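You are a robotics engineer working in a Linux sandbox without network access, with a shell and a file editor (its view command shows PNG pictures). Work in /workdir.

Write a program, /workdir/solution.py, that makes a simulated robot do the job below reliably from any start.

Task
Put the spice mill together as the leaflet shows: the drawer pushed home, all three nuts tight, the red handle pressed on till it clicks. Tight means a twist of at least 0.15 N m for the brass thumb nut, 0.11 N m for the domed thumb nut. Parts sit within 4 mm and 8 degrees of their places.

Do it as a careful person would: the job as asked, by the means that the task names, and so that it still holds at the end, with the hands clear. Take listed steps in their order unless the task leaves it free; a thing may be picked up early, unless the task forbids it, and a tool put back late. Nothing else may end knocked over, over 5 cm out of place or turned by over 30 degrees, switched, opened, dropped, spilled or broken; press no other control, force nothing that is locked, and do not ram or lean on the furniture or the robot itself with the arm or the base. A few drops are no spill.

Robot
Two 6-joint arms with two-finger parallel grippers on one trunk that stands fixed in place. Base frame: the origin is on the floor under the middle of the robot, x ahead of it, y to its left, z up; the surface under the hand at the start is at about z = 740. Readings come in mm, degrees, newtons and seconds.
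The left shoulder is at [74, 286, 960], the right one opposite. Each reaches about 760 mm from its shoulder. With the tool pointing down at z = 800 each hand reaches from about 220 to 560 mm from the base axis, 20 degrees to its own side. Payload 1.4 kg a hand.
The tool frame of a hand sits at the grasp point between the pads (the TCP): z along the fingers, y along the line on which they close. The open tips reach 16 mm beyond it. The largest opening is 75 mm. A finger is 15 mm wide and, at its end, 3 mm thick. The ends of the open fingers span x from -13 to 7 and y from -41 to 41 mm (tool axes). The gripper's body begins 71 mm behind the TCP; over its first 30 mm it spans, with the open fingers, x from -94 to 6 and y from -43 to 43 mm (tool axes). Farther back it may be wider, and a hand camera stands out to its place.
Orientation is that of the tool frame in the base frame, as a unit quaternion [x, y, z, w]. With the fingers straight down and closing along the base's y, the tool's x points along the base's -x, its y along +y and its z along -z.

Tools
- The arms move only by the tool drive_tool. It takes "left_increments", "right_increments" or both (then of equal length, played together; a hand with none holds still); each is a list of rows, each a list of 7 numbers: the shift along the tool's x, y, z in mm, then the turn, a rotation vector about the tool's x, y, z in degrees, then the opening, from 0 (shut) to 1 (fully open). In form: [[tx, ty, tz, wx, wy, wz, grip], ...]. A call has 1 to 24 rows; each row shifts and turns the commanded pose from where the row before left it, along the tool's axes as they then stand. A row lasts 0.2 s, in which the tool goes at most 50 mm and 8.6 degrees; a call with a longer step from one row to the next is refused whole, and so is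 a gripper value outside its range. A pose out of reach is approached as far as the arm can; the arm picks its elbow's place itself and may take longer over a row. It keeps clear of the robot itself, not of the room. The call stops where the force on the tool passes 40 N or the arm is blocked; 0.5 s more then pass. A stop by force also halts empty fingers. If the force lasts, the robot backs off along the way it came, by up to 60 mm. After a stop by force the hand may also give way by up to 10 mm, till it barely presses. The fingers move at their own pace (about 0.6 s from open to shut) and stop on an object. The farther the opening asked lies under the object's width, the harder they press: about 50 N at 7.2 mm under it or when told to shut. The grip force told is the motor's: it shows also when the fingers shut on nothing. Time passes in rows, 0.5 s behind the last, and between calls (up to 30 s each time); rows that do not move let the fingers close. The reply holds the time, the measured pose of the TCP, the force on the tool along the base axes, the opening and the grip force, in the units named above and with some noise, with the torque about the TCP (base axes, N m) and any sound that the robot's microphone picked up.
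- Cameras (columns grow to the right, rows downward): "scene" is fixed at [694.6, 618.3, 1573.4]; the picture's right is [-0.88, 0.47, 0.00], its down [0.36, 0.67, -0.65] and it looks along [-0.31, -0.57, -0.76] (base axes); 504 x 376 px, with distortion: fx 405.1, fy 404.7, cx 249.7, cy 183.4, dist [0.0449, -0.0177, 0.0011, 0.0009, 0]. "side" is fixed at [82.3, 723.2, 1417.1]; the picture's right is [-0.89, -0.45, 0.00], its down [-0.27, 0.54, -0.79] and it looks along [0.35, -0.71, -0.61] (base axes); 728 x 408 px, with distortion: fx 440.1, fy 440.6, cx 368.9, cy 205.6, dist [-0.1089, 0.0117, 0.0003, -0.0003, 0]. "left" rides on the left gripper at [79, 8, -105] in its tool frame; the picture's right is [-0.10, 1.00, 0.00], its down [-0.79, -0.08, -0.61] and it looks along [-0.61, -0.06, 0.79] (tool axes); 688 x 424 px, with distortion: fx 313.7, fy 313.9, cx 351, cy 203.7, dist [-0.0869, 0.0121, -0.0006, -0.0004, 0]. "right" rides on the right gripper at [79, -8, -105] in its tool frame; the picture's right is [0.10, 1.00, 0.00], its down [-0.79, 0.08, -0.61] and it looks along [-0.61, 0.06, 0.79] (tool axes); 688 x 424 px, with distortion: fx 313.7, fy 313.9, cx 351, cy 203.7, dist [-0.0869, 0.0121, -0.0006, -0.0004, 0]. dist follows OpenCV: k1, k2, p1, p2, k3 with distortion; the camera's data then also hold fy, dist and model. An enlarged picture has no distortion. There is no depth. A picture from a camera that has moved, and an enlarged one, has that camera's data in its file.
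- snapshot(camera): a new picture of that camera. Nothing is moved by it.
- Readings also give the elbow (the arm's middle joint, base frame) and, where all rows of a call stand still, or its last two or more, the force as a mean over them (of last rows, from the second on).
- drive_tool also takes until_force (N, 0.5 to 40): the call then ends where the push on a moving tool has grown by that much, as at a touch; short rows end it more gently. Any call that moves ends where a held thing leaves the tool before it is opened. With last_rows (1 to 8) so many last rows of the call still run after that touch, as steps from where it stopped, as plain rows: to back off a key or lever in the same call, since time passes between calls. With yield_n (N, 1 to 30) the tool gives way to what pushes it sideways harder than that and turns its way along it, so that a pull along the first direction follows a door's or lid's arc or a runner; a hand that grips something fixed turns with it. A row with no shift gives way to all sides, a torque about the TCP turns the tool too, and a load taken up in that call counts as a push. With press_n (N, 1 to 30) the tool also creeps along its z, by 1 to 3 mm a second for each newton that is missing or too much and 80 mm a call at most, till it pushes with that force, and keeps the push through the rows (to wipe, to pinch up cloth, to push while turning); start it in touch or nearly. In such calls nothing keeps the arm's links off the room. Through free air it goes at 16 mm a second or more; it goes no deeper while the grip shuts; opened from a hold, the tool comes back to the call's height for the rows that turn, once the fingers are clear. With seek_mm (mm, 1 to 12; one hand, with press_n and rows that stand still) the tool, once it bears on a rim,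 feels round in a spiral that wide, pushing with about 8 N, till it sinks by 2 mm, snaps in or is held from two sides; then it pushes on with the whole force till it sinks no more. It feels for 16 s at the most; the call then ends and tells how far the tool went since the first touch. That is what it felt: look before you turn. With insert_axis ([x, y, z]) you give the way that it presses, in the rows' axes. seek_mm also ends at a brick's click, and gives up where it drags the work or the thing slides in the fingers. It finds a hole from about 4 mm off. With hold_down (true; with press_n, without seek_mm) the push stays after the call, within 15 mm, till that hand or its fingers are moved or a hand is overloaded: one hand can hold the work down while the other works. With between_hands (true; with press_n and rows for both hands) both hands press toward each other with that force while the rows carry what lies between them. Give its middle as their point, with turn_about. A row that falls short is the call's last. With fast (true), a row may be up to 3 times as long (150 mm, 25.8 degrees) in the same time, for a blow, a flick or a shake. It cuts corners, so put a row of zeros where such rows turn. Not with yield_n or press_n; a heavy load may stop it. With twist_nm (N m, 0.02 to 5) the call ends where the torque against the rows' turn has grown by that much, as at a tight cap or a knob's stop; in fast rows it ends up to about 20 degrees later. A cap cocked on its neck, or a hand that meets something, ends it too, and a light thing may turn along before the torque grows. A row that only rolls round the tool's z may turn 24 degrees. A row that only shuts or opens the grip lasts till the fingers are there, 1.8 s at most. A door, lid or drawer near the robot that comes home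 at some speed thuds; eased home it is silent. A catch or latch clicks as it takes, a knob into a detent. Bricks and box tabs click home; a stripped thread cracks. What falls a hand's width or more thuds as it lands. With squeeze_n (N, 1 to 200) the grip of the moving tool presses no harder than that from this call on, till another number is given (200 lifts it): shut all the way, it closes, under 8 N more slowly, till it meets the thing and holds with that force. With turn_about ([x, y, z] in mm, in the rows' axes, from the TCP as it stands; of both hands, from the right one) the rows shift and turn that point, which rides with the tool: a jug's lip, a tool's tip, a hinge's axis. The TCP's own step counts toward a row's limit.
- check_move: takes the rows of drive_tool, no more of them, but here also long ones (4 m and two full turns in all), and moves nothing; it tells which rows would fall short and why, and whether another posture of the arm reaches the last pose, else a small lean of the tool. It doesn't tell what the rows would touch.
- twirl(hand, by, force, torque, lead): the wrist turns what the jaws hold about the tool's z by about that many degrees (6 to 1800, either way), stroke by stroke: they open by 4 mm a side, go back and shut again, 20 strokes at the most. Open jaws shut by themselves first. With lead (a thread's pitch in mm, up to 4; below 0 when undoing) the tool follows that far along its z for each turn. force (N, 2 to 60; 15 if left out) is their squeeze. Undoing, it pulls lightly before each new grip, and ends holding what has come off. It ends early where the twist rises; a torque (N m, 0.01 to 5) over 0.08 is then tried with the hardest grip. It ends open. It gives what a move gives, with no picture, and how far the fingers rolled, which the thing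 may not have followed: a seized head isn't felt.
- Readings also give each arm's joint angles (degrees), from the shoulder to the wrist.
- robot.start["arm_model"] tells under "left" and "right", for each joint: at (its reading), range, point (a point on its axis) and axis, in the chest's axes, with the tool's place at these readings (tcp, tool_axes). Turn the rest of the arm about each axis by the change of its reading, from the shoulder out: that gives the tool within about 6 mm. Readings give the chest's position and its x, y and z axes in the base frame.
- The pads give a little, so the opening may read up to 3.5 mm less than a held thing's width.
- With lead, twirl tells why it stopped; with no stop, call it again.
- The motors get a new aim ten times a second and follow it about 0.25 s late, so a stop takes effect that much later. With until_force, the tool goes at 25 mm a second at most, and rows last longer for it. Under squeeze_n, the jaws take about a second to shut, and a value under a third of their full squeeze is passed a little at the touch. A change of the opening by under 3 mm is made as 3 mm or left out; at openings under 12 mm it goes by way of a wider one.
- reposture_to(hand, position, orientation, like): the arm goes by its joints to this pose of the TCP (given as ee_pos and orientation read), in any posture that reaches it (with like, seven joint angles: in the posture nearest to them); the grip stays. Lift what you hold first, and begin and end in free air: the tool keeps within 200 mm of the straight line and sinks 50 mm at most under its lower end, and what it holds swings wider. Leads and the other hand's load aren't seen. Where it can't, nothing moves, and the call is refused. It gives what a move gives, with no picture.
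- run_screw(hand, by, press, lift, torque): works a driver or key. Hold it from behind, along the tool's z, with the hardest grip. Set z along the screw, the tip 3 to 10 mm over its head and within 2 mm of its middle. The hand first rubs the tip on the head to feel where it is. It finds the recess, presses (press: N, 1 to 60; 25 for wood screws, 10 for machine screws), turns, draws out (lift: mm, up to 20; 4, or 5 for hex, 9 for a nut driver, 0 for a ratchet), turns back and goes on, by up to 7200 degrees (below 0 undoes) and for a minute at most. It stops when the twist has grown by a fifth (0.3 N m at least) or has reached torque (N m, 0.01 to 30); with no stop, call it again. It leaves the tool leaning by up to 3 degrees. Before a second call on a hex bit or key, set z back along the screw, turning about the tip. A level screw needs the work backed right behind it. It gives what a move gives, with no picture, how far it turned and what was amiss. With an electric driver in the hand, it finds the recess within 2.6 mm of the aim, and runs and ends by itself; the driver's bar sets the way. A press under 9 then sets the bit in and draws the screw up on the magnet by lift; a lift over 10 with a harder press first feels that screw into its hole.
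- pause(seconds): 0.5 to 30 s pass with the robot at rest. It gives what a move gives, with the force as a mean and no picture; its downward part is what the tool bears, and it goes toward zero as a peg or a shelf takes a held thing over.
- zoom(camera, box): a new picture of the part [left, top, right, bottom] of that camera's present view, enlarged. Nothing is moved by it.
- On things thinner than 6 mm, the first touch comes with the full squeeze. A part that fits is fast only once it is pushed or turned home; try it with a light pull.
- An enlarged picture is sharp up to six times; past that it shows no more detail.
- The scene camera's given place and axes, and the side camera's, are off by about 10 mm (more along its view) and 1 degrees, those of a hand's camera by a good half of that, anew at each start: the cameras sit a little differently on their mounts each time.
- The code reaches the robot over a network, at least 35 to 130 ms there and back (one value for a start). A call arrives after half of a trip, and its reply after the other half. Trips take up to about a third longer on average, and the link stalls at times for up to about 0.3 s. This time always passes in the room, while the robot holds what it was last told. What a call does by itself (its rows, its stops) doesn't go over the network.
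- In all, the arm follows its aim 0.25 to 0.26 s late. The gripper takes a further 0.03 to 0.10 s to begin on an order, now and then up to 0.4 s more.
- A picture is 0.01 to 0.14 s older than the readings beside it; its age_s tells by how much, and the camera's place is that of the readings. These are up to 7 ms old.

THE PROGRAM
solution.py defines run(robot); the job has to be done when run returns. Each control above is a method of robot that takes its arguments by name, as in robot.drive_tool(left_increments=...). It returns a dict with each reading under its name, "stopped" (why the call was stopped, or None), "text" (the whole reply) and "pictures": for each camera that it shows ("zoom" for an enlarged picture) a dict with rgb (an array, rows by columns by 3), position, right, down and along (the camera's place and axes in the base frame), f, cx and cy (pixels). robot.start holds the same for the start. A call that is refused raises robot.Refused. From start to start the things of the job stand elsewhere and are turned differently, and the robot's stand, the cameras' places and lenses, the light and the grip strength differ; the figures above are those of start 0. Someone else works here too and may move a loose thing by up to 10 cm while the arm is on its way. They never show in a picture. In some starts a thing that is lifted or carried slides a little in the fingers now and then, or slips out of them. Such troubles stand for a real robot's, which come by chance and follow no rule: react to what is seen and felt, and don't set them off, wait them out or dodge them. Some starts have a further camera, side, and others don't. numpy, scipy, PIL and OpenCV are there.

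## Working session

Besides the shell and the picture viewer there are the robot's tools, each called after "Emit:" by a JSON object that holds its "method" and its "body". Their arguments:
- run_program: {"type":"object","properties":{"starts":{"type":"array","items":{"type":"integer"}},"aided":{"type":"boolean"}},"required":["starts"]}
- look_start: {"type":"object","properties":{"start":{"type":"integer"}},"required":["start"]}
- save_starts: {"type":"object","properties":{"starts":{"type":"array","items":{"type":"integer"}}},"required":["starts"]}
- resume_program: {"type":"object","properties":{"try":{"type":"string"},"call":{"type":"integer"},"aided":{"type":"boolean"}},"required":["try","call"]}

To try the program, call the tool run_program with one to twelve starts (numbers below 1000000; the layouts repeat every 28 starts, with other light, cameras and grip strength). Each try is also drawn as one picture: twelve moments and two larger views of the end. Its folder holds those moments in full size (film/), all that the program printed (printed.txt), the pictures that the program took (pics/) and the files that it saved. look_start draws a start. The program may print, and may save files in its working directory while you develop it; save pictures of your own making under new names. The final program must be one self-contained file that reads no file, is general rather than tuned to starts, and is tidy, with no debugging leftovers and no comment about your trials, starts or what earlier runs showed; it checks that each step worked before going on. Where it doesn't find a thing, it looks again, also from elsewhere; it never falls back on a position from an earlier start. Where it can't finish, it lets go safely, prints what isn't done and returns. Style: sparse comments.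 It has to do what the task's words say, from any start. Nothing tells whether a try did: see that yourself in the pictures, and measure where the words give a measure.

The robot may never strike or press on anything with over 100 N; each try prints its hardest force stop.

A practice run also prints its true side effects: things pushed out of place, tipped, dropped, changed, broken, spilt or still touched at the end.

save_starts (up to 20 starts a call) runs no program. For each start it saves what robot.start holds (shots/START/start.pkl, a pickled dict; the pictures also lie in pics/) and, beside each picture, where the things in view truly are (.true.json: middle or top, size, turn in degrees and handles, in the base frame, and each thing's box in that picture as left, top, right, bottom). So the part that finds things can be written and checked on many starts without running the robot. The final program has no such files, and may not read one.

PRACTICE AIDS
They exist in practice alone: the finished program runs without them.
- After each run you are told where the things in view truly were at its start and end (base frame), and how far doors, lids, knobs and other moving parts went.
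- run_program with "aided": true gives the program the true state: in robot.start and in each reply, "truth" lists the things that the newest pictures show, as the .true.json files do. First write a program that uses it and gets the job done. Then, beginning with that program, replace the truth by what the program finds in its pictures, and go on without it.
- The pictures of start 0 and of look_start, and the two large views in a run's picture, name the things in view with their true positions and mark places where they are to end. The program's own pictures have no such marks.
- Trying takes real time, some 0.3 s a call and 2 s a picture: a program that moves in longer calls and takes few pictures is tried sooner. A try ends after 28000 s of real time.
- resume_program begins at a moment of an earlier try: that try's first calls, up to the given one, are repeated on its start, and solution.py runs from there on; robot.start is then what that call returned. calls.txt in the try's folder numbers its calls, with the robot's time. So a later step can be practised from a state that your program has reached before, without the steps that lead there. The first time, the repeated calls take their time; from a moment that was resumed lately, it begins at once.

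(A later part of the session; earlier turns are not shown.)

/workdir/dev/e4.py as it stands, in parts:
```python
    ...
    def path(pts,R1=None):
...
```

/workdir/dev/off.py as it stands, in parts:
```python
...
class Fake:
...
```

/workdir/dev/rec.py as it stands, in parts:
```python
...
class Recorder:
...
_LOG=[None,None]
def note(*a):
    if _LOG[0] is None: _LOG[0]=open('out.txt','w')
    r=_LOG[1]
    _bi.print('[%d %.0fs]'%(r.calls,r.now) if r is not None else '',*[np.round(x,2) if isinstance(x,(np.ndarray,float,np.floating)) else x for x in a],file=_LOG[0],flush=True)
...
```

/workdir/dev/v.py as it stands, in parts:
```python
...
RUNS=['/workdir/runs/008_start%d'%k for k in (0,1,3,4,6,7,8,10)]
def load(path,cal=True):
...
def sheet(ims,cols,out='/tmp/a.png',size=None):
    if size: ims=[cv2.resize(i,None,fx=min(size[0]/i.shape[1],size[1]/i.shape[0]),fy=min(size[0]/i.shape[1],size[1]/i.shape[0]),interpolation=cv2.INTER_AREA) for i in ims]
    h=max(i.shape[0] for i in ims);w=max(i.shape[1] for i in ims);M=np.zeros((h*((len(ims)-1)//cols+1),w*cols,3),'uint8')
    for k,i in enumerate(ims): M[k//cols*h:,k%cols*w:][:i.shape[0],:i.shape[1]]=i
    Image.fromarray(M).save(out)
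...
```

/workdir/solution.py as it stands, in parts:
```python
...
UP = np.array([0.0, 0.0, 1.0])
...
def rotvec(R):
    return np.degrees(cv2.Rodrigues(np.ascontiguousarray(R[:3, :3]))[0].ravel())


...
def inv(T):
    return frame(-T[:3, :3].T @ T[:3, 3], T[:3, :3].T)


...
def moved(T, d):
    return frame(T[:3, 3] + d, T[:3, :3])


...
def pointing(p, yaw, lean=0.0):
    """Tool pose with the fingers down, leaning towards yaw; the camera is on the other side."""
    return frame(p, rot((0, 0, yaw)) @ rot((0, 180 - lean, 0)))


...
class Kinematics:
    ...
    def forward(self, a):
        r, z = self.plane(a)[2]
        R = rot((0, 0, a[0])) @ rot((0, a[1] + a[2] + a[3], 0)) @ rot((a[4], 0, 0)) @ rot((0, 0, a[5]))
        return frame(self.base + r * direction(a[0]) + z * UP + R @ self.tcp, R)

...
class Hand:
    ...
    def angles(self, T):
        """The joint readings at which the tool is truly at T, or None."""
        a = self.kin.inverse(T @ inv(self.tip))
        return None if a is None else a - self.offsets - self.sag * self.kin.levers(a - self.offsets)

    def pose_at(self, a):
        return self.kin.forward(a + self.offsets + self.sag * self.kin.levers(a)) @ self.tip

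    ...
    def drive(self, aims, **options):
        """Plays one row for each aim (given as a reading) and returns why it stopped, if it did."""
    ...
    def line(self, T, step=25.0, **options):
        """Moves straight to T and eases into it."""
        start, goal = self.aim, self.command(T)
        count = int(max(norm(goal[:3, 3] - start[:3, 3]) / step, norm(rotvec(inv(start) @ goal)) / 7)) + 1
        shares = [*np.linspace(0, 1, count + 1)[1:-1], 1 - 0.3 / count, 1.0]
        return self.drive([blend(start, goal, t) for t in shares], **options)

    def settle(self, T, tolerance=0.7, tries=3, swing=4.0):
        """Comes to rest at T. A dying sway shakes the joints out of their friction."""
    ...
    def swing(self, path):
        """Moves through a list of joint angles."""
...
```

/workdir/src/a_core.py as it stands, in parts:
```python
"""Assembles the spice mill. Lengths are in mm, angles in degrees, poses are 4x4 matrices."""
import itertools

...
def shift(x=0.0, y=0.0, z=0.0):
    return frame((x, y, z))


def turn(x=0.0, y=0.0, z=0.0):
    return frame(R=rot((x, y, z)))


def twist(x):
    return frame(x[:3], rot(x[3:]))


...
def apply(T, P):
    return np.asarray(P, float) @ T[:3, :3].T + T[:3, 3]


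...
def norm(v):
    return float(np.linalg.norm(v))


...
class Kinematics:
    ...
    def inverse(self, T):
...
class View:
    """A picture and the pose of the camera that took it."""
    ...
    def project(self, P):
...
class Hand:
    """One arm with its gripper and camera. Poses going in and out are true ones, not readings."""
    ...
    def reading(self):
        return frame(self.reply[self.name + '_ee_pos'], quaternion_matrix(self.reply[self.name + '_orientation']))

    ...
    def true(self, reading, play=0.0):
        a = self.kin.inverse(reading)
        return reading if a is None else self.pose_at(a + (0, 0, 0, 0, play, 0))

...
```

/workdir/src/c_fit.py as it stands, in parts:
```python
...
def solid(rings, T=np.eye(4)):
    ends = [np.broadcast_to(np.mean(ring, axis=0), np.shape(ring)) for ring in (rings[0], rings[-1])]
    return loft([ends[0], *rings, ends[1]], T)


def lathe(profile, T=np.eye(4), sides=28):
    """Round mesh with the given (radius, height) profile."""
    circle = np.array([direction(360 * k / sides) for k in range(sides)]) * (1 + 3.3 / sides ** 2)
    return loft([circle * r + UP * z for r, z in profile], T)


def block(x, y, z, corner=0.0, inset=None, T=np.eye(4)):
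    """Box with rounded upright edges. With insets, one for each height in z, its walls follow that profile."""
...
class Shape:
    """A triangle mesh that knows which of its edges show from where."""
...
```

View /tmp/a.png

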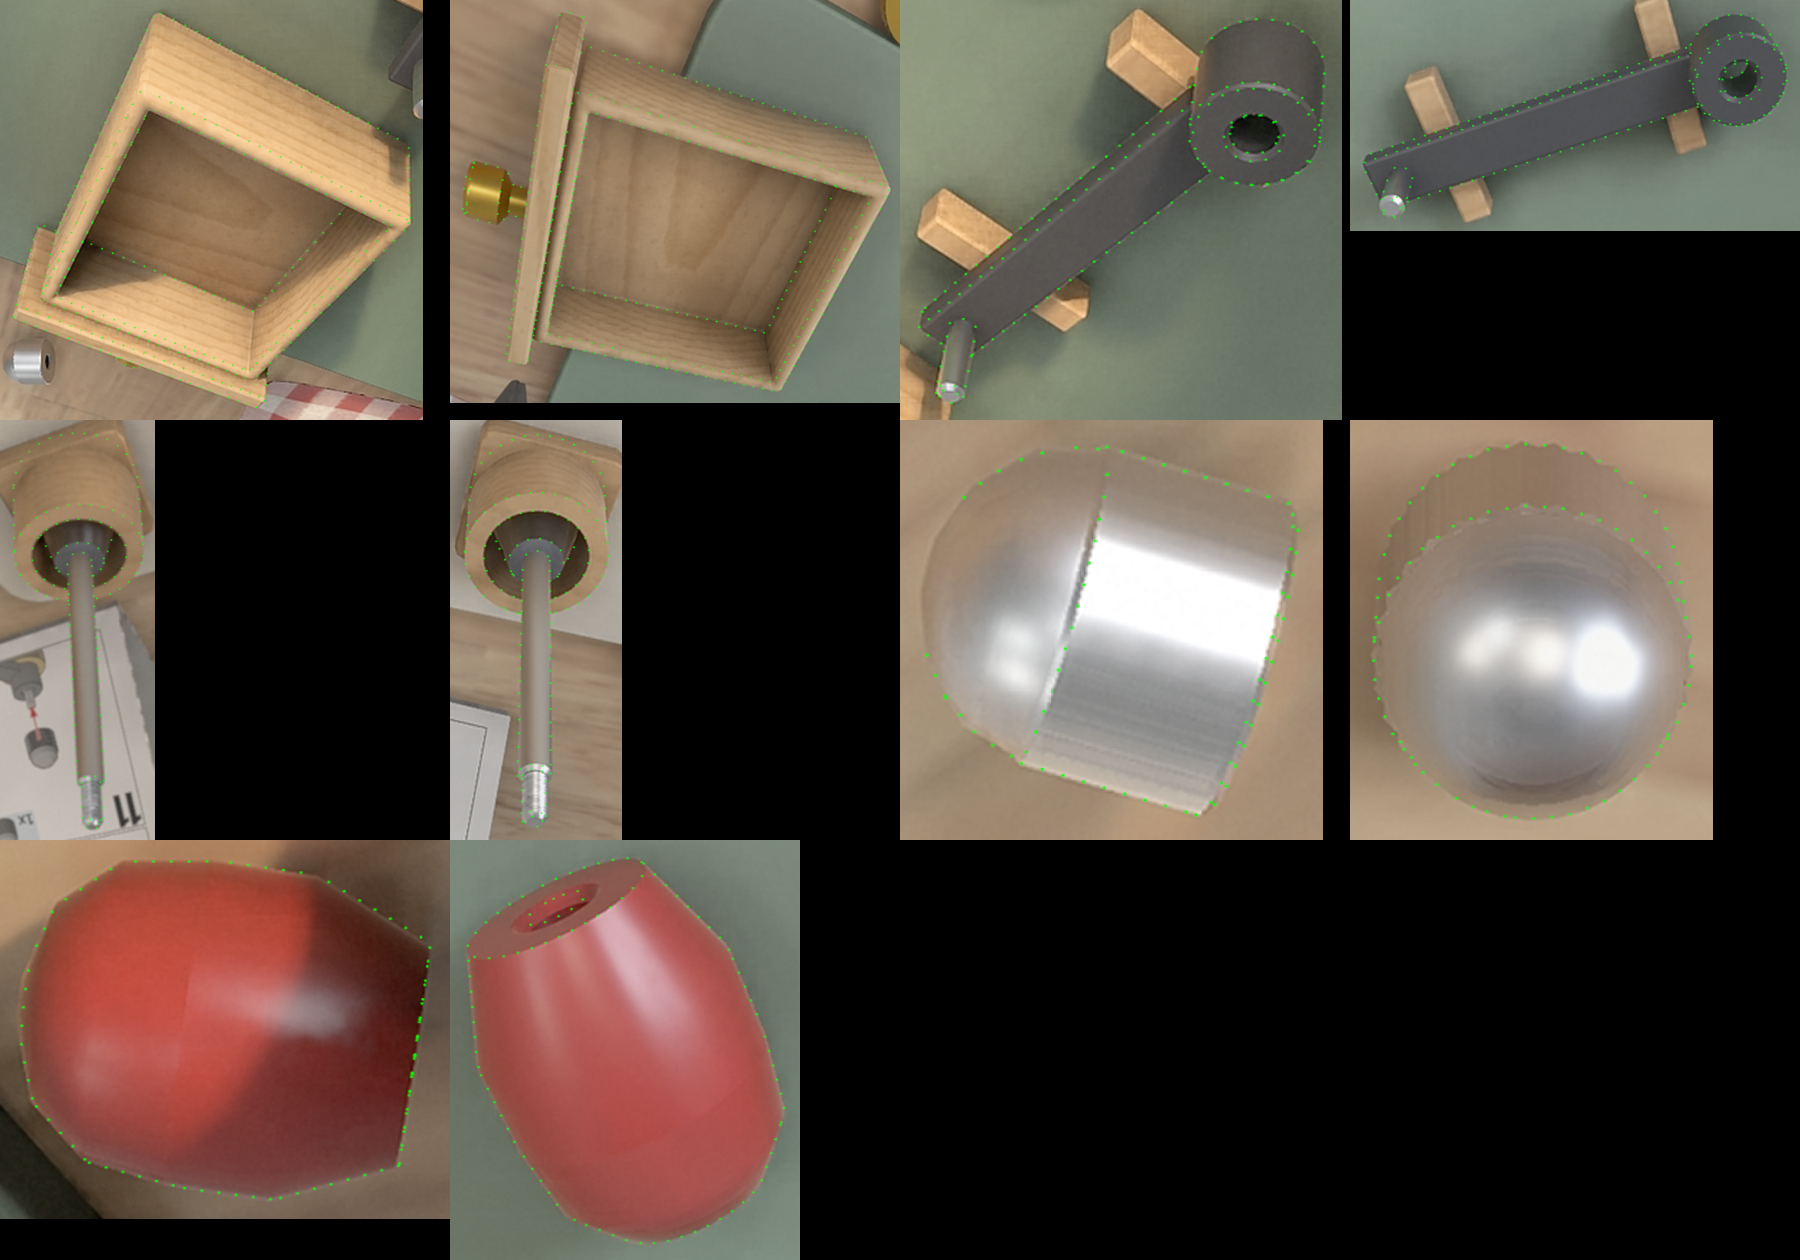

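```bash
cd /workdir
cd dev; cat > t_.py <<'EOF'
from v import *
for r in RUNS[:3]:
  F=Fake(r)
  for n in ('right',):
    h=Hand(F,n);aim=h.reading;out=[]
    for name,a,rep in F.C[1:]:
        if name=='drive_tool' and n+'_increments' in a:
            prev=h.kin.inverse(aim);path=[prev]
            for row in a[n+'_increments']: aim=aim@twist(np.array(row[:6]));path.append(h.kin.inverse(aim))
            h.reply=rep;e=h.kin.inverse(h.reading)-path[-1];d=path[-1]-path[max(-3,-len(path))]
            out.append(np.r_[e,d])
            if norm(aim[:3,3]-h.reading[:3,3])>12: print('resync')
    o=np.array(out)
    for j in range(6):
        print(r[-2:],j,'pos',o[o[:,6+j]>.3,j][:14],'neg',o[o[:,6+j]<-.3,j][:12])
EOF
python3 t_.py; python3 - <<'EOF'
import pickle
f=open('/workdir/runs/008_start0/calls.pkl','rb');pickle.load(f);pickle.load(f);print(pickle.load(f)[2]['text'])
EOF
```

```text
t0 0 pos [-0.29 -0.2  -0.53 -0.48  0.03 -0.49 -0.33 -0.38] neg [-0.04 -0.3 ]
t0 1 pos [ 0.24 -0.27  0.09  0.12 -0.79 -0.14 -0.07 -0.37 -0.8  -0.16 -0.58 -0.25 -0.3   0.21] neg [0.29 0.38 0.14 0.27 0.04]
t0 2 pos [-0.36 -0.22 -0.1   0.05 -0.03 -0.15] neg [ 0.23  0.26 -0.49  1.08  0.13]
t0 3 pos [ 0.04  0.44 -0.75 -0.32 -0.15] neg [-0.05  0.13 -0.09 -0.16 -0.13  0.12 -0.42  0.11  0.32  0.47 -0.42  0.3 ]
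t0 4 pos [-0.1] neg [-0.22]
t0 5 pos [-0.24 -0.89 -0.34 -0.14 -0.22 -0.78  0.18] neg [-0.08  0.24 -0.2  -0.27]
t1 0 pos [-0.04 -0.11 -0.01  0.03 -0.29 -0.2  -0.22 -0.3 ] neg [ 0.46 -0.06]
t1 1 pos [ 0.08 -0.24 -0.12 -0.06 -0.62 -0.27 -0.47 -0.45 -0.33 -0.6  -0.85 -0.06 -0.15 -0.33] neg [ 0.48  0.27  0.55  0.15 -0.07]
t1 2 pos [-0.5  -0.19 -0.46  0.22  0.1 ] neg [ 0.03  0.12 -0.11  0.41  0.36]
t1 3 pos [-0.01 -0.06 -0.25 -0.16 -0.29] neg [ 0.13  0.24  0.2   0.18  0.24 -0.27  0.15  0.02  0.17 -0.06 -0.29 -0.32]
t1 4 pos [0.06] neg [0.21]
t1 5 pos [-0.31 -0.13 -0.23 -0.61 -0.27 -0.25 -0.14] neg [ 0.28  0.12  0.26 -0.14]
t3 0 pos [-0.08 -0.13 -0.62  0.04 -0.1  -0.35 -0.15 -0.71] neg [0.06 0.05]
t3 1 pos [-0.63 -0.75  0.13 -0.12 -0.1  -0.03 -0.05 -0.66 -0.33 -0.38 -0.3   0.   -0.7   0.43] neg [0.64 0.61 0.32 0.47 0.26]
t3 2 pos [-0.64 -0.96 -0.01 -0.35 -0.31] neg [ 0.89 -0.07  0.19  0.08  0.04]
t3 3 pos [-0.6  -0.25 -0.09  0.06  0.15] neg [ 0.03  0.29  0.41  0.24 -0.15  0.04  0.69 -0.17 -0.11 -0.2  -0.41 -0.23]
t3 4 pos [-0.03] neg [0.09]
t3 5 pos [-0.03 -0.62 -0.2  -0.26 -0.29 -0.66 -0.42] neg [0.01 0.2  0.1  0.22]
time: 5.4
left_ee_pos: [250.6, 431.4, 999.8]
left_orientation: [-0.174, 0.985, 0.0, 0.0]
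left_contact_force: [0.6, 0.4, -0.2]
left_ft_torque: [0.04, -0.02, 0.02]
left_grip_width: 74.9
left_finger_force: 0.0
left_joint angles: [-32.3, 0.6, 0.0, 99.5, 79.9, 90.0, -12.2]
left_elbow: [79.0, 312.0, 1224.0]
right_ee_pos: [250.9, -561.6, 930.0]
right_orientation: [0.216, 0.976, -0.001, 0.001]
right_contact_force: [0.1, 0.4, 0.5]
right_ft_torque: [-0.03, 0.03, -0.02]
right_grip_width: 74.9
right_finger_force: 0.0
right_joint angles: [-50.5, 20.6, 0.0, 91.6, 67.7, 90.1, -25.6]
right_elbow: [132.0, -386.8, 1206.9]
right joints allow a turn about the tool's z of: [150.0, -90.0]
chest position: [-0.1, -0.1, 960.0]
chest axes: [[1.0, 0.0, 0.0], [0.0, 1.0, 0.0], [0.0, 0.0, 1.0]]
```

```bash
cd /workdir; cat > dev/e6.py <<'EOF'
def run(robot):
    robot=_LOG[1]=Recorder(robot)
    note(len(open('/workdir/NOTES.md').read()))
    h=Hand(robot,'right');a0=h.angles(pointing((380,-200,900),20,10))
    h.swing([a0]);T=h.pose_at(a0)
    for s in [*np.arange(.1,1.25,.1),*np.arange(1.1,-.7,-.1)]:
        a=a0+s;h.drive([h.kin.forward(a)]);note('tri',round(s,1),h.kin.inverse(h.reading)-a0)
    for mode in ('plain','dither1','dither2','plain','dither1','dither2'):
        h.line(T);h.settle(T,0.4);note(mode,'start',(h.pose-T)[:3,3])
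        for k in range(3):
            rows=[]
            for i in range(1,7):
                a=h.angles(moved(T,-UP*(k*6+i)))
                amp={'plain':0,'dither1':.35,'dither2':.55}[mode]*(1,1,1,1,.7,0)[i-1]
                rows.append(h.kin.forward(a+amp*(-1)**i*np.array([1,1,-1,.8,.5,.8])))
            h.drive(rows);G=moved(T,-UP*(k*6+6));note(mode,(h.pose-G)[:3,3],rotvec(inv(G)@h.pose),h.force)
EOF
cat src/*.py dev/rec.py dev/e6.py > solution.py
```

```text
(no output)
```

Emit:
{"method": "run_program", "body": {"starts": [3], "aided": true}}

```text
start 3: the program ran to its end; ended at 105 s after 69 calls; force stops 0; side effects: none; picture: runs/009_start3/film.png
truly, at the start (base frame, mm): wooden mill body middle [484.0, -110.0, 790.0], turned -90.0 degrees; mill drawer middle [319.0, -308.0, 771.0], turned 171.0 degrees; ring burr middle [416.0, 18.0, 759.0], turned -74.0 degrees; burr spindle middle [539.0, 80.0, 814.0], turned -90.0 degrees; iron hopper middle [574.0, 237.0, 775.0], turned 35.0 degrees; washer middle [329.0, 165.0, 759.0], turned -90.0 degrees; washer middle [329.0, 225.0, 759.0], turned -90.0 degrees; white spacer middle [333.0, -150.0, 746.0], turned -54.0 degrees; brass setting wheel middle [440.0, -618.0, 744.0], turned -27.0 degrees; iron crank middle [466.0, -341.0, 771.0], turned -91.0 degrees; brass thumb nut middle [341.0, -43.0, 750.0], turned 28.0 degrees; brass thumb nut middle [410.0, 143.0, 760.0], turned 104.0 degrees; domed thumb nut middle [559.0, -377.0, 761.0], turned -23.0 degrees; red crank handle middle [515.0, -401.0, 763.0], turned 92.0 degrees; green parts board middle [440.0, -388.0, 749.0], turned -91.0 degrees; cream parts board middle [439.0, 185.0, 760.0], turned -90.0 degrees
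truly, at the end (base frame, mm): wooden mill body middle [484.0, -110.0, 790.0], turned -90.0 degrees; mill drawer middle [319.0, -308.0, 771.0], turned 171.0 degrees; ring burr middle [416.0, 18.0, 759.0], turned -74.0 degrees; burr spindle middle [539.0, 80.0, 814.0], turned -90.0 degrees; iron hopper middle [574.0, 237.0, 775.0], turned 35.0 degrees; washer middle [329.0, 165.0, 759.0], turned -90.0 degrees; washer middle [329.0, 225.0, 759.0], turned -90.0 degrees; white spacer middle [333.0, -150.0, 746.0], turned -54.0 degrees; brass setting wheel middle [440.0, -618.0, 744.0], turned -27.0 degrees; iron crank middle [466.0, -341.0, 771.0], turned -91.0 degrees; brass thumb nut middle [341.0, -43.0, 750.0], turned 28.0 degrees; brass thumb nut middle [410.0, 143.0, 760.0], turned 104.0 degrees; domed thumb nut middle [559.0, -377.0, 761.0], turned -23.0 degrees; red crank handle middle [515.0, -401.0, 763.0], turned 92.0 degrees; green parts board middle [440.0, -388.0, 749.0], turned -91.0 degrees; cream parts board middle [439.0, 185.0, 760.0], turned -90.0 degrees
```

```bash
cd /workdir; cut -d' ' -f3- $(ls -d runs/* | tail -1)/out.txt
```

```text
1770
tri 0.1 [ 0.06 -0.06  0.15  0.16  0.34  0.03]
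tri 0.2 [ 0.11 -0.05  0.18  0.12  0.35  0.08]
tri 0.3 [0.1  0.16 0.23 0.55 0.26 0.1 ]
tri 0.4 [0.38 0.15 0.56 0.38 0.5  0.24]
tri 0.5 [0.45 0.13 0.58 0.38 0.51 0.31]
tri 0.6 [0.28 0.23 0.92 0.5  0.42 0.26]
tri 0.7 [0.57 0.47 0.72 0.84 0.62 0.31]
tri 0.8 [0.67 0.5  0.97 0.56 0.64 0.41]
tri 0.9 [0.86 0.46 1.26 0.55 0.73 0.48]
tri 1.0 [0.92 0.6  1.31 0.63 0.97 1.11]
tri 1.1 [1.15 0.53 1.56 0.71 1.19 1.22]
tri 1.2 [1.2  0.76 1.65 0.96 1.1  1.16]
tri 1.1 [1.   0.99 1.29 1.08 1.09 1.08]
tri 1.0 [1.1  1.21 0.69 1.46 1.1  1.17]
tri 0.9 [0.95 1.05 1.11 0.62 1.05 1.03]
tri 0.8 [0.75 1.11 0.69 0.93 0.69 0.85]
tri 0.7 [0.72 1.04 0.48 0.99 0.83 0.81]
tri 0.6 [0.62 0.98 0.5  0.79 0.73 0.71]
tri 0.5 [0.61 0.72 0.57 0.42 0.8  0.56]
tri 0.4 [0.44 0.81 0.35 0.62 0.54 0.41]
tri 0.3 [0.25 0.51 0.46 0.21 0.37 0.35]
tri 0.2 [0.33 0.49 0.26 0.33 0.39 0.32]
tri 0.1 [0.19 0.28 0.14 0.17 0.2  0.19]
tri -0.0 [ 0.42  0.21 -0.03  0.19  0.36  0.16]
tri -0.1 [ 0.23  0.31 -0.15  0.3   0.21  0.09]
tri -0.2 [ 0.07 -0.05  0.02 -0.33  0.07  0.06]
tri -0.3 [-0.1  -0.08 -0.33 -0.1  -0.16  0.03]
tri -0.4 [-0.23  0.05 -0.56 -0.09 -0.05 -0.11]
tri -0.5 [-0.35 -0.46 -0.47 -0.5  -0.19 -0.12]
tri -0.6 [-0.44 -0.45 -0.47 -0.51 -0.21 -0.21]
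plain start [-0.  -0.1  0.3]
plain [-1.  -0.1  1.4] [-0.11  0.08  0.01] [1.7 1.5 0.5]
plain [-0.8  0.3  2.5] [-0.11  0.08  0.01] [ 0.1 -1.   0.3]
plain [-0.2 -0.   0.7] [-0.13  0.19  0.01] [-0.1  0.3 -0.3]
dither1 start [0.6 0.  0.4]
dither1 [ 0.3 -0.7  2.6] [-0.07 -0.15  0.  ] [-0.6  0.8  0. ]
dither1 [ 1.4 -1.   2.1] [ 0.05 -0.24 -0.12] [-1.5  1.3  1.2]
dither1 [ 1.6 -0.8  2.3] [ 0.07 -0.35 -0.12] [-0.6  0.3  1. ]
dither2 start [ 0.  -0.2 -0.2]
dither2 [ 1.3 -0.2  1.9] [ 0.06 -0.24 -0.01] [ 0.7 -0.4 -0.8]
dither2 [ 0.7 -1.   0.2] [ 0.05 -0.13  0.11] [ 0.1 -0.5 -0.6]
dither2 [ 1.4 -0.5 -0.3] [ 0.18 -0.22  0.09] [ 0.4 -0.7  0.6]
plain start [ 0.3 -0.3 -0.3]
plain [0.5 0.2 2.4] [-0.05 -0.26  0.  ] [ 0.9 -0.4  1.3]
plain [1.4 0.6 2.3] [-0.03 -0.37  0.  ] [ 0.4 -0.2 -0.3]
plain [0.3 0.7 1.9] [-0.06 -0.26 -0.11] [-1.1  0.2  0.2]
dither1 start [-1.5 -0.5 -0.4]
dither1 [1.9 0.5 3.2] [-0.03 -0.37  0.  ] [-0.6  0.2  0.7]
dither1 [1.1 0.1 1. ] [ 0.04 -0.13 -0.01] [-0.7  0.4  0.1]
dither1 [1.6 0.5 2.3] [-0.06 -0.26 -0.11] [-0.5 -0.6 -0.3]
dither2 start [-0.4  0.7 -0.6]
dither2 [-0.2  0.  -0.9] [-0.12  0.08 -0.11] [1.2 0.5 0.9]
dither2 [ 0.  -0.6  0.1] [ 0.01 -0.02 -0.12] [-0.2  0.1  0.4]
dither2 [0.1 1.3 0.8] [ 0.03 -0.25 -0.36] [1.5 0.7 0.3]
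```

```bash
cd /workdir; cat > src/d_shapes.py <<'EOF'


# ---------------------------------------------------------------- the gripper and the parts

FINGER = np.array([(-70, -90, 2.5, 24), (-50.1, -61.4, 2.5, 23.86), (-30, -46.9, 2.2, 15.61), (-10.4, -28.5, 0.58, 7.64), (16, -6.4, 0, 2.84)])
HOUSINGS = np.array([((-94, -45, -120), (7, 45, -59)), ((-80, -36, -150), (-8, 36, -120)), ((-134, -90, -230), (46, 90, -140)),
                     ((66, -25, -131), (103, 25, -93)), ((-14, -15, -135), (70, 15, -105))], float)
AROUND = range(0, 360, 15)
LEANS = (-20, -10, 0, 10, 18, 26, 34, 42)
SIDEWAYS = (-90, -60, -50, 50, 60, 75, 90)


def finger_pair(width):
    rings = np.array([[(6, inner, z), (6, outer, z), (3 + back / 2, outer, z), (back, inner + 2, z), (back, inner, z)]
                      for z, back, inner, outer in FINGER]) + (0, width / 2, 0)
    return solid(rings), solid(rings[:, ::-1] * (1, -1, 1))


def gripper(width):
    return Shape(*finger_pair(width), block((-94, 7), (-45, 45), (-100, -59)))


def box_distance(P, low, high):
    return np.maximum(low - P, P - high).max(1)


def gripper_distance(P, shut, opened):
    """Distance of points in the tool frame from the hand, with the fingers anywhere between two widths."""
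    x, y, z = P.T
    back, outer = np.interp(z, FINGER[:, 0], FINGER[:, 1]), np.interp(z, FINGER[:, 0], FINGER[:, 3])
    finger = np.max([z - 16, -80 - z, x - 6, 0.77 * (back - x), shut / 2 - abs(y), 0.93 * (abs(y) - opened / 2 - outer)], axis=0)
    return np.min([finger, *(box_distance(P, *box) for box in HOUSINGS)], axis=0)


def gripper_corners(width):
    tips = [(x, side * (width / 2 + y), z) for z, back, inner, outer in FINGER[[0, 4]] for x in (back, 6) for y in (0, outer) for side in (1, -1)]
    return np.array(tips + [corner for box in HOUSINGS for corner in itertools.product(*box.T)])


def surface_points(piece, spacing=4.0):
    points, faces = piece
    a, b, c = points[faces.T]
    size = np.cumsum(np.linalg.norm(np.cross(b - a, c - a), axis=1) / 2 + 1e-9)
    chosen = np.searchsorted(size, np.arange(0, size[-1], spacing ** 2))
    shares = np.random.default_rng(0).dirichlet((0.6, 0.6, 0.6), len(chosen))
    return np.einsum('nk,nkj->nj', shares, points[faces[chosen]])


def disc_profile(inner, outer, height, inside, outside):
    """A ring with chamfers of the given sizes."""
    lower = [(inner, inside), (inner + inside, 0), (outer - outside, 0), (outer, outside)]
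    return lower + [(r, height - z) for r, z in lower[::-1]]


def peg(radius, low, high, T):
    return lathe([(0, low), (radius, low), (radius, high - 0.8), (radius - 0.8, high), (0, high)], T, 14)


def rim(radius, height, T=np.eye(4)):
    """The edge of a hole in a flat top."""
    return lathe([(radius, height), (radius + 0.01, height), (radius, height + 0.02)], T)


Grip = collections.namedtuple('Grip', 'pose width lean')


def grips(point, width, floor, beyond=5.0, yaws=AROUND, leans=LEANS):
    """Tool poses that pinch a part at a point, with the tips past it but above the floor."""
    found = []
    for yaw, lean in itertools.product(yaws, leans):
        room = (point[2] - floor - 6.2 * abs(np.sin(np.radians(lean)))) / np.cos(np.radians(min(abs(lean), 85)))
        found.append(Grip(pointing(point, yaw, lean) @ shift(z=np.clip(room, 1.5, beyond) - 16), width, lean))
    return found


class Part:
    """A thing of the job. Its origin is at the foot of its axis."""

    def __init__(self, name, pieces, grips=(), spin=True, flips=False):
        self.name, self.shape, self.grips, self.spin, self.flips = name, Shape(*pieces), grips, spin, flips
        self.cloud = surface_points(self.shape.at(np.eye(4)))
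        self.box = np.array([self.shape.points.min(0), self.shape.points.max(0)])
        self.height, self.radius = self.box[1, 2], np.linalg.norm(self.shape.points[:, :2], axis=1).max()
        self.pose = None
        self.seat = None

    @property
    def middle(self):
        return apply(self.pose, self.box.mean(0))

    def corners(self, T):
        return apply(T, list(itertools.product(*self.box.T)))


STUDS = (shift(-54, 54), shift(54, -54))
PIN = shift(88)


def make_parts():
    both, turns = LEANS + SIDEWAYS, (np.eye(4), turn(z=180))
    body = [block((-64, 72), (-72, 72), (0, 10.6), 2), block((-70.2, 70.2), (-70.2, 70.2), (64.8, 74.8), 6.5),
            block((-62.2, 62), (47.4, 61.8), (10.6, 64.8)), block((-62.2, 62), (-61.8, -47.4), (10.6, 64.8)),
            block((50, 61.9), (-47.4, 47.4), (10.6, 64.8)), rim(20.5, 74.8), *(peg(2.85, 74.8, 99.2, T) for T in STUDS)]
    drawer = [block((-7.7, 0), (-52.8, 52.8), (0, 41.3), 1),
              block((0, 100.2), (-46.1, 46.1), (0, 2, 33.4, 35, 36, 36, 35, 33.4, 4.4), 3, (1, 0, 0, 0.4, 1.8, 3.5, 4.9, 5.3, 5.3)),
              lathe([(0, 0), (4.7, 0), (4.7, 6.3), (8.8, 9.2), (8.8, 18.7), (7.3, 20.2), (0, 20.2)], shift(-7.7, 0, 21.2) @ turn(y=-90), 16)]
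    hopper = [lathe([(25.5, 0), (31.05, 0), (31.05, 13), (29.2, 13), (41.9, 35.8), (38.8, 35.8), (25.5, 13)], sides=36),
              lathe([(4.2, 34.5), (10.1, 34.5), (10.1, 49.3), (9.4, 50), (5.7, 50), (4.2, 48.5)], sides=20),
              *(block((9, 41), (-4, 4), (34.4, 38.2), T=T) for T in turns), *(block((28, 88), (-12.05, 12.05), (0, 3.5), 6.3, T=T) for T in turns),
              *(rim(3.55, 3.5, T @ shift(76.4)) for T in turns)]
    crank = [lathe([(4.1, 0), (11.03, 0), (11.03, 15.1), (10.33, 15.8), (5.05, 15.8), (4.1, 14.85)]), block((8, 95.8), (-6.7, 6.7), (0, 5), 1),
             peg(2.92, 5, 23.6, PIN)]
    ring = [(14.7, 0), (19, 0), (20, 1), (20, 16), (24.5, 16), (24.5, 27), (23.5, 28), (18.95, 28), (14.7, 15.8)]
    spindle = [(0, 0), (3, 0), (3, 10), (13.5, 10), (8, 29.3), (3.93, 29.3), (3.93, 109.7), (2.85, 110.4), (2.85, 122.8), (2.05, 123.6), (0, 123.6)]
    nut = [(3.3, 0), (7.7, 0), (7.7, 7.3), (11.25, 7.3), (11.25, 19.3), (11, 20), (4.16, 20), (3.3, 19.15)]
    wheel = [(4.47, 0), (16.7, 0), (16.7, 8.55), (16.58, 9), (5.28, 9), (4.47, 8.2)]
    dome = [(3.2, 0.8), (4.05, 0), (10.4, 0), (10.9, 0.5), (10.9, 13.7), (10.65, 13.9), (10, 16.7), (8.05, 19.7), (4.8, 22), (0, 23), (0, 10), (3.2, 10)]
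    handle = [(3, 1.5), (4.5, 0), (8.9, 0), (12.92, 10), (13, 18), (11.96, 26), (7.85, 31.2), (4, 32.6), (0, 33), (0, 15), (3, 15)]
    walls = [g for y in (43.5, -43.5) for g in grips((28, y, 29), 5.3, 0, 12, (0, 180))]
    walls += grips((-1.2, 0, 29), 13, 0, 12, (90, 270), (0,)) + grips((97.5, 0, 29), 5.3, 0, 12, (90, 270), (0,))
    parts = [Part('body', body, spin=False), Part('drawer', drawer, walls, spin=False),
             Part('ring burr', [lathe(ring, sides=36)], grips((0, 0, 23.5), 49, 17.5, 6, leans=both)),
             Part('spindle', [lathe(spindle, sides=16)], grips((0, 0, 98), 7.9, 0, 12, leans=both)),
             Part('hopper', hopper, grips((0, 0, 46), 20.2, 39.5, 7), spin=False),
             Part('spacer', [lathe(disc_profile(4.42, 8.02, 12, 0.82, 0.5))], grips((0, 0, 7.5), 16, 2, 4, leans=both), flips=True),
             Part('wheel', [lathe(wheel, sides=36)], grips((0, 0, 6), 33.6, 1.8, 4.2, leans=both), flips=True),
             Part('crank', crank, grips((0, 0, 12), 22, 6, 6), spin=False),
             Part('domed nut', [lathe(dome)], grips((0, 0, 9), 22, 2.5, 5.5, leans=both)),
             Part('handle', [lathe(handle, sides=24)], grips((0, 0, 16), 26, 2, 7, leans=both))]
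    for which in ('first', 'second'):
        parts += [Part(which + ' washer', [lathe(disc_profile(3.55, 10.5, 3, 0.6, 0.5))], grips((0, 0, 2), 21, -2.5, 3), flips=True),
                  Part(which + ' brass nut', [lathe(nut)], grips((0, 0, 14), 22.8, 6, 6, leans=both))]
    return {part.name: part for part in parts}
EOF
sed -i 's/^import itertools/import collections\nimport itertools/' src/a_core.py
cd dev; cat > t_.py <<'EOF'
from v import *
H,V=load(RUNS[0]);h=H['right'];print(h.kin.tcp,h.kin.link,h.kin.limits)
ims=[]
for s in (0,4,6,7):
    S=pickle.load(open(f'/workdir/shots/{s}/start.pkl','rb'));tr={t['name']:t for f in glob.glob(f'/workdir/shots/{s}/pics/*.true.json') for t in __import__('json').load(open(f))['things']}
    g,c=[np.array(tr[k+' parts board']['centre']) for k in ('green','cream')];m=(g+c)/2;m[2]=740;print(s,m,list(S['pictures']))
    v=View(S['pictures']['scene']);im=cv2.resize(v.rgb,None,fx=1.5,fy=1.5)
    for z in (0,260):
      for x in range(150,460,50):
        for y in range(-300,301,50):
            u=v.project(m+(x,y,z))*1.5
            if (x==150 or y%300==0) and z==0 or (z and x==300): cv2.circle(im,tuple(u.astype(int).tolist()),2,(255,0,0) if z else (0,255,0),-1)
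    for y in range(-600,601,50): cv2.circle(im,tuple((v.project(m+(-215,y,0))*1.5).astype(int).tolist()),2,(0,0,255),-1)
    ims.append(im)
sheet(ims,2)
EOF
python3 t_.py
```

```text
[ 44.03   0.   166.29] 74.0137922480875 [[-148.  173.]
 [ -88.  118.]
 [   2.  175.]
 [ -88.   88.]
 [ -88.   88.]
 [-118.  118.]]
0 [489. -60. 740.] ['scene', 'right', 'left', 'side']
4 [388.5  -8.5 740. ] ['scene', 'right', 'left', 'side']
6 [ 439. -210.  740.] ['scene', 'right', 'left', 'side']
7 [ 534.5 -108.   740. ] ['scene', 'right', 'left', 'side']
```

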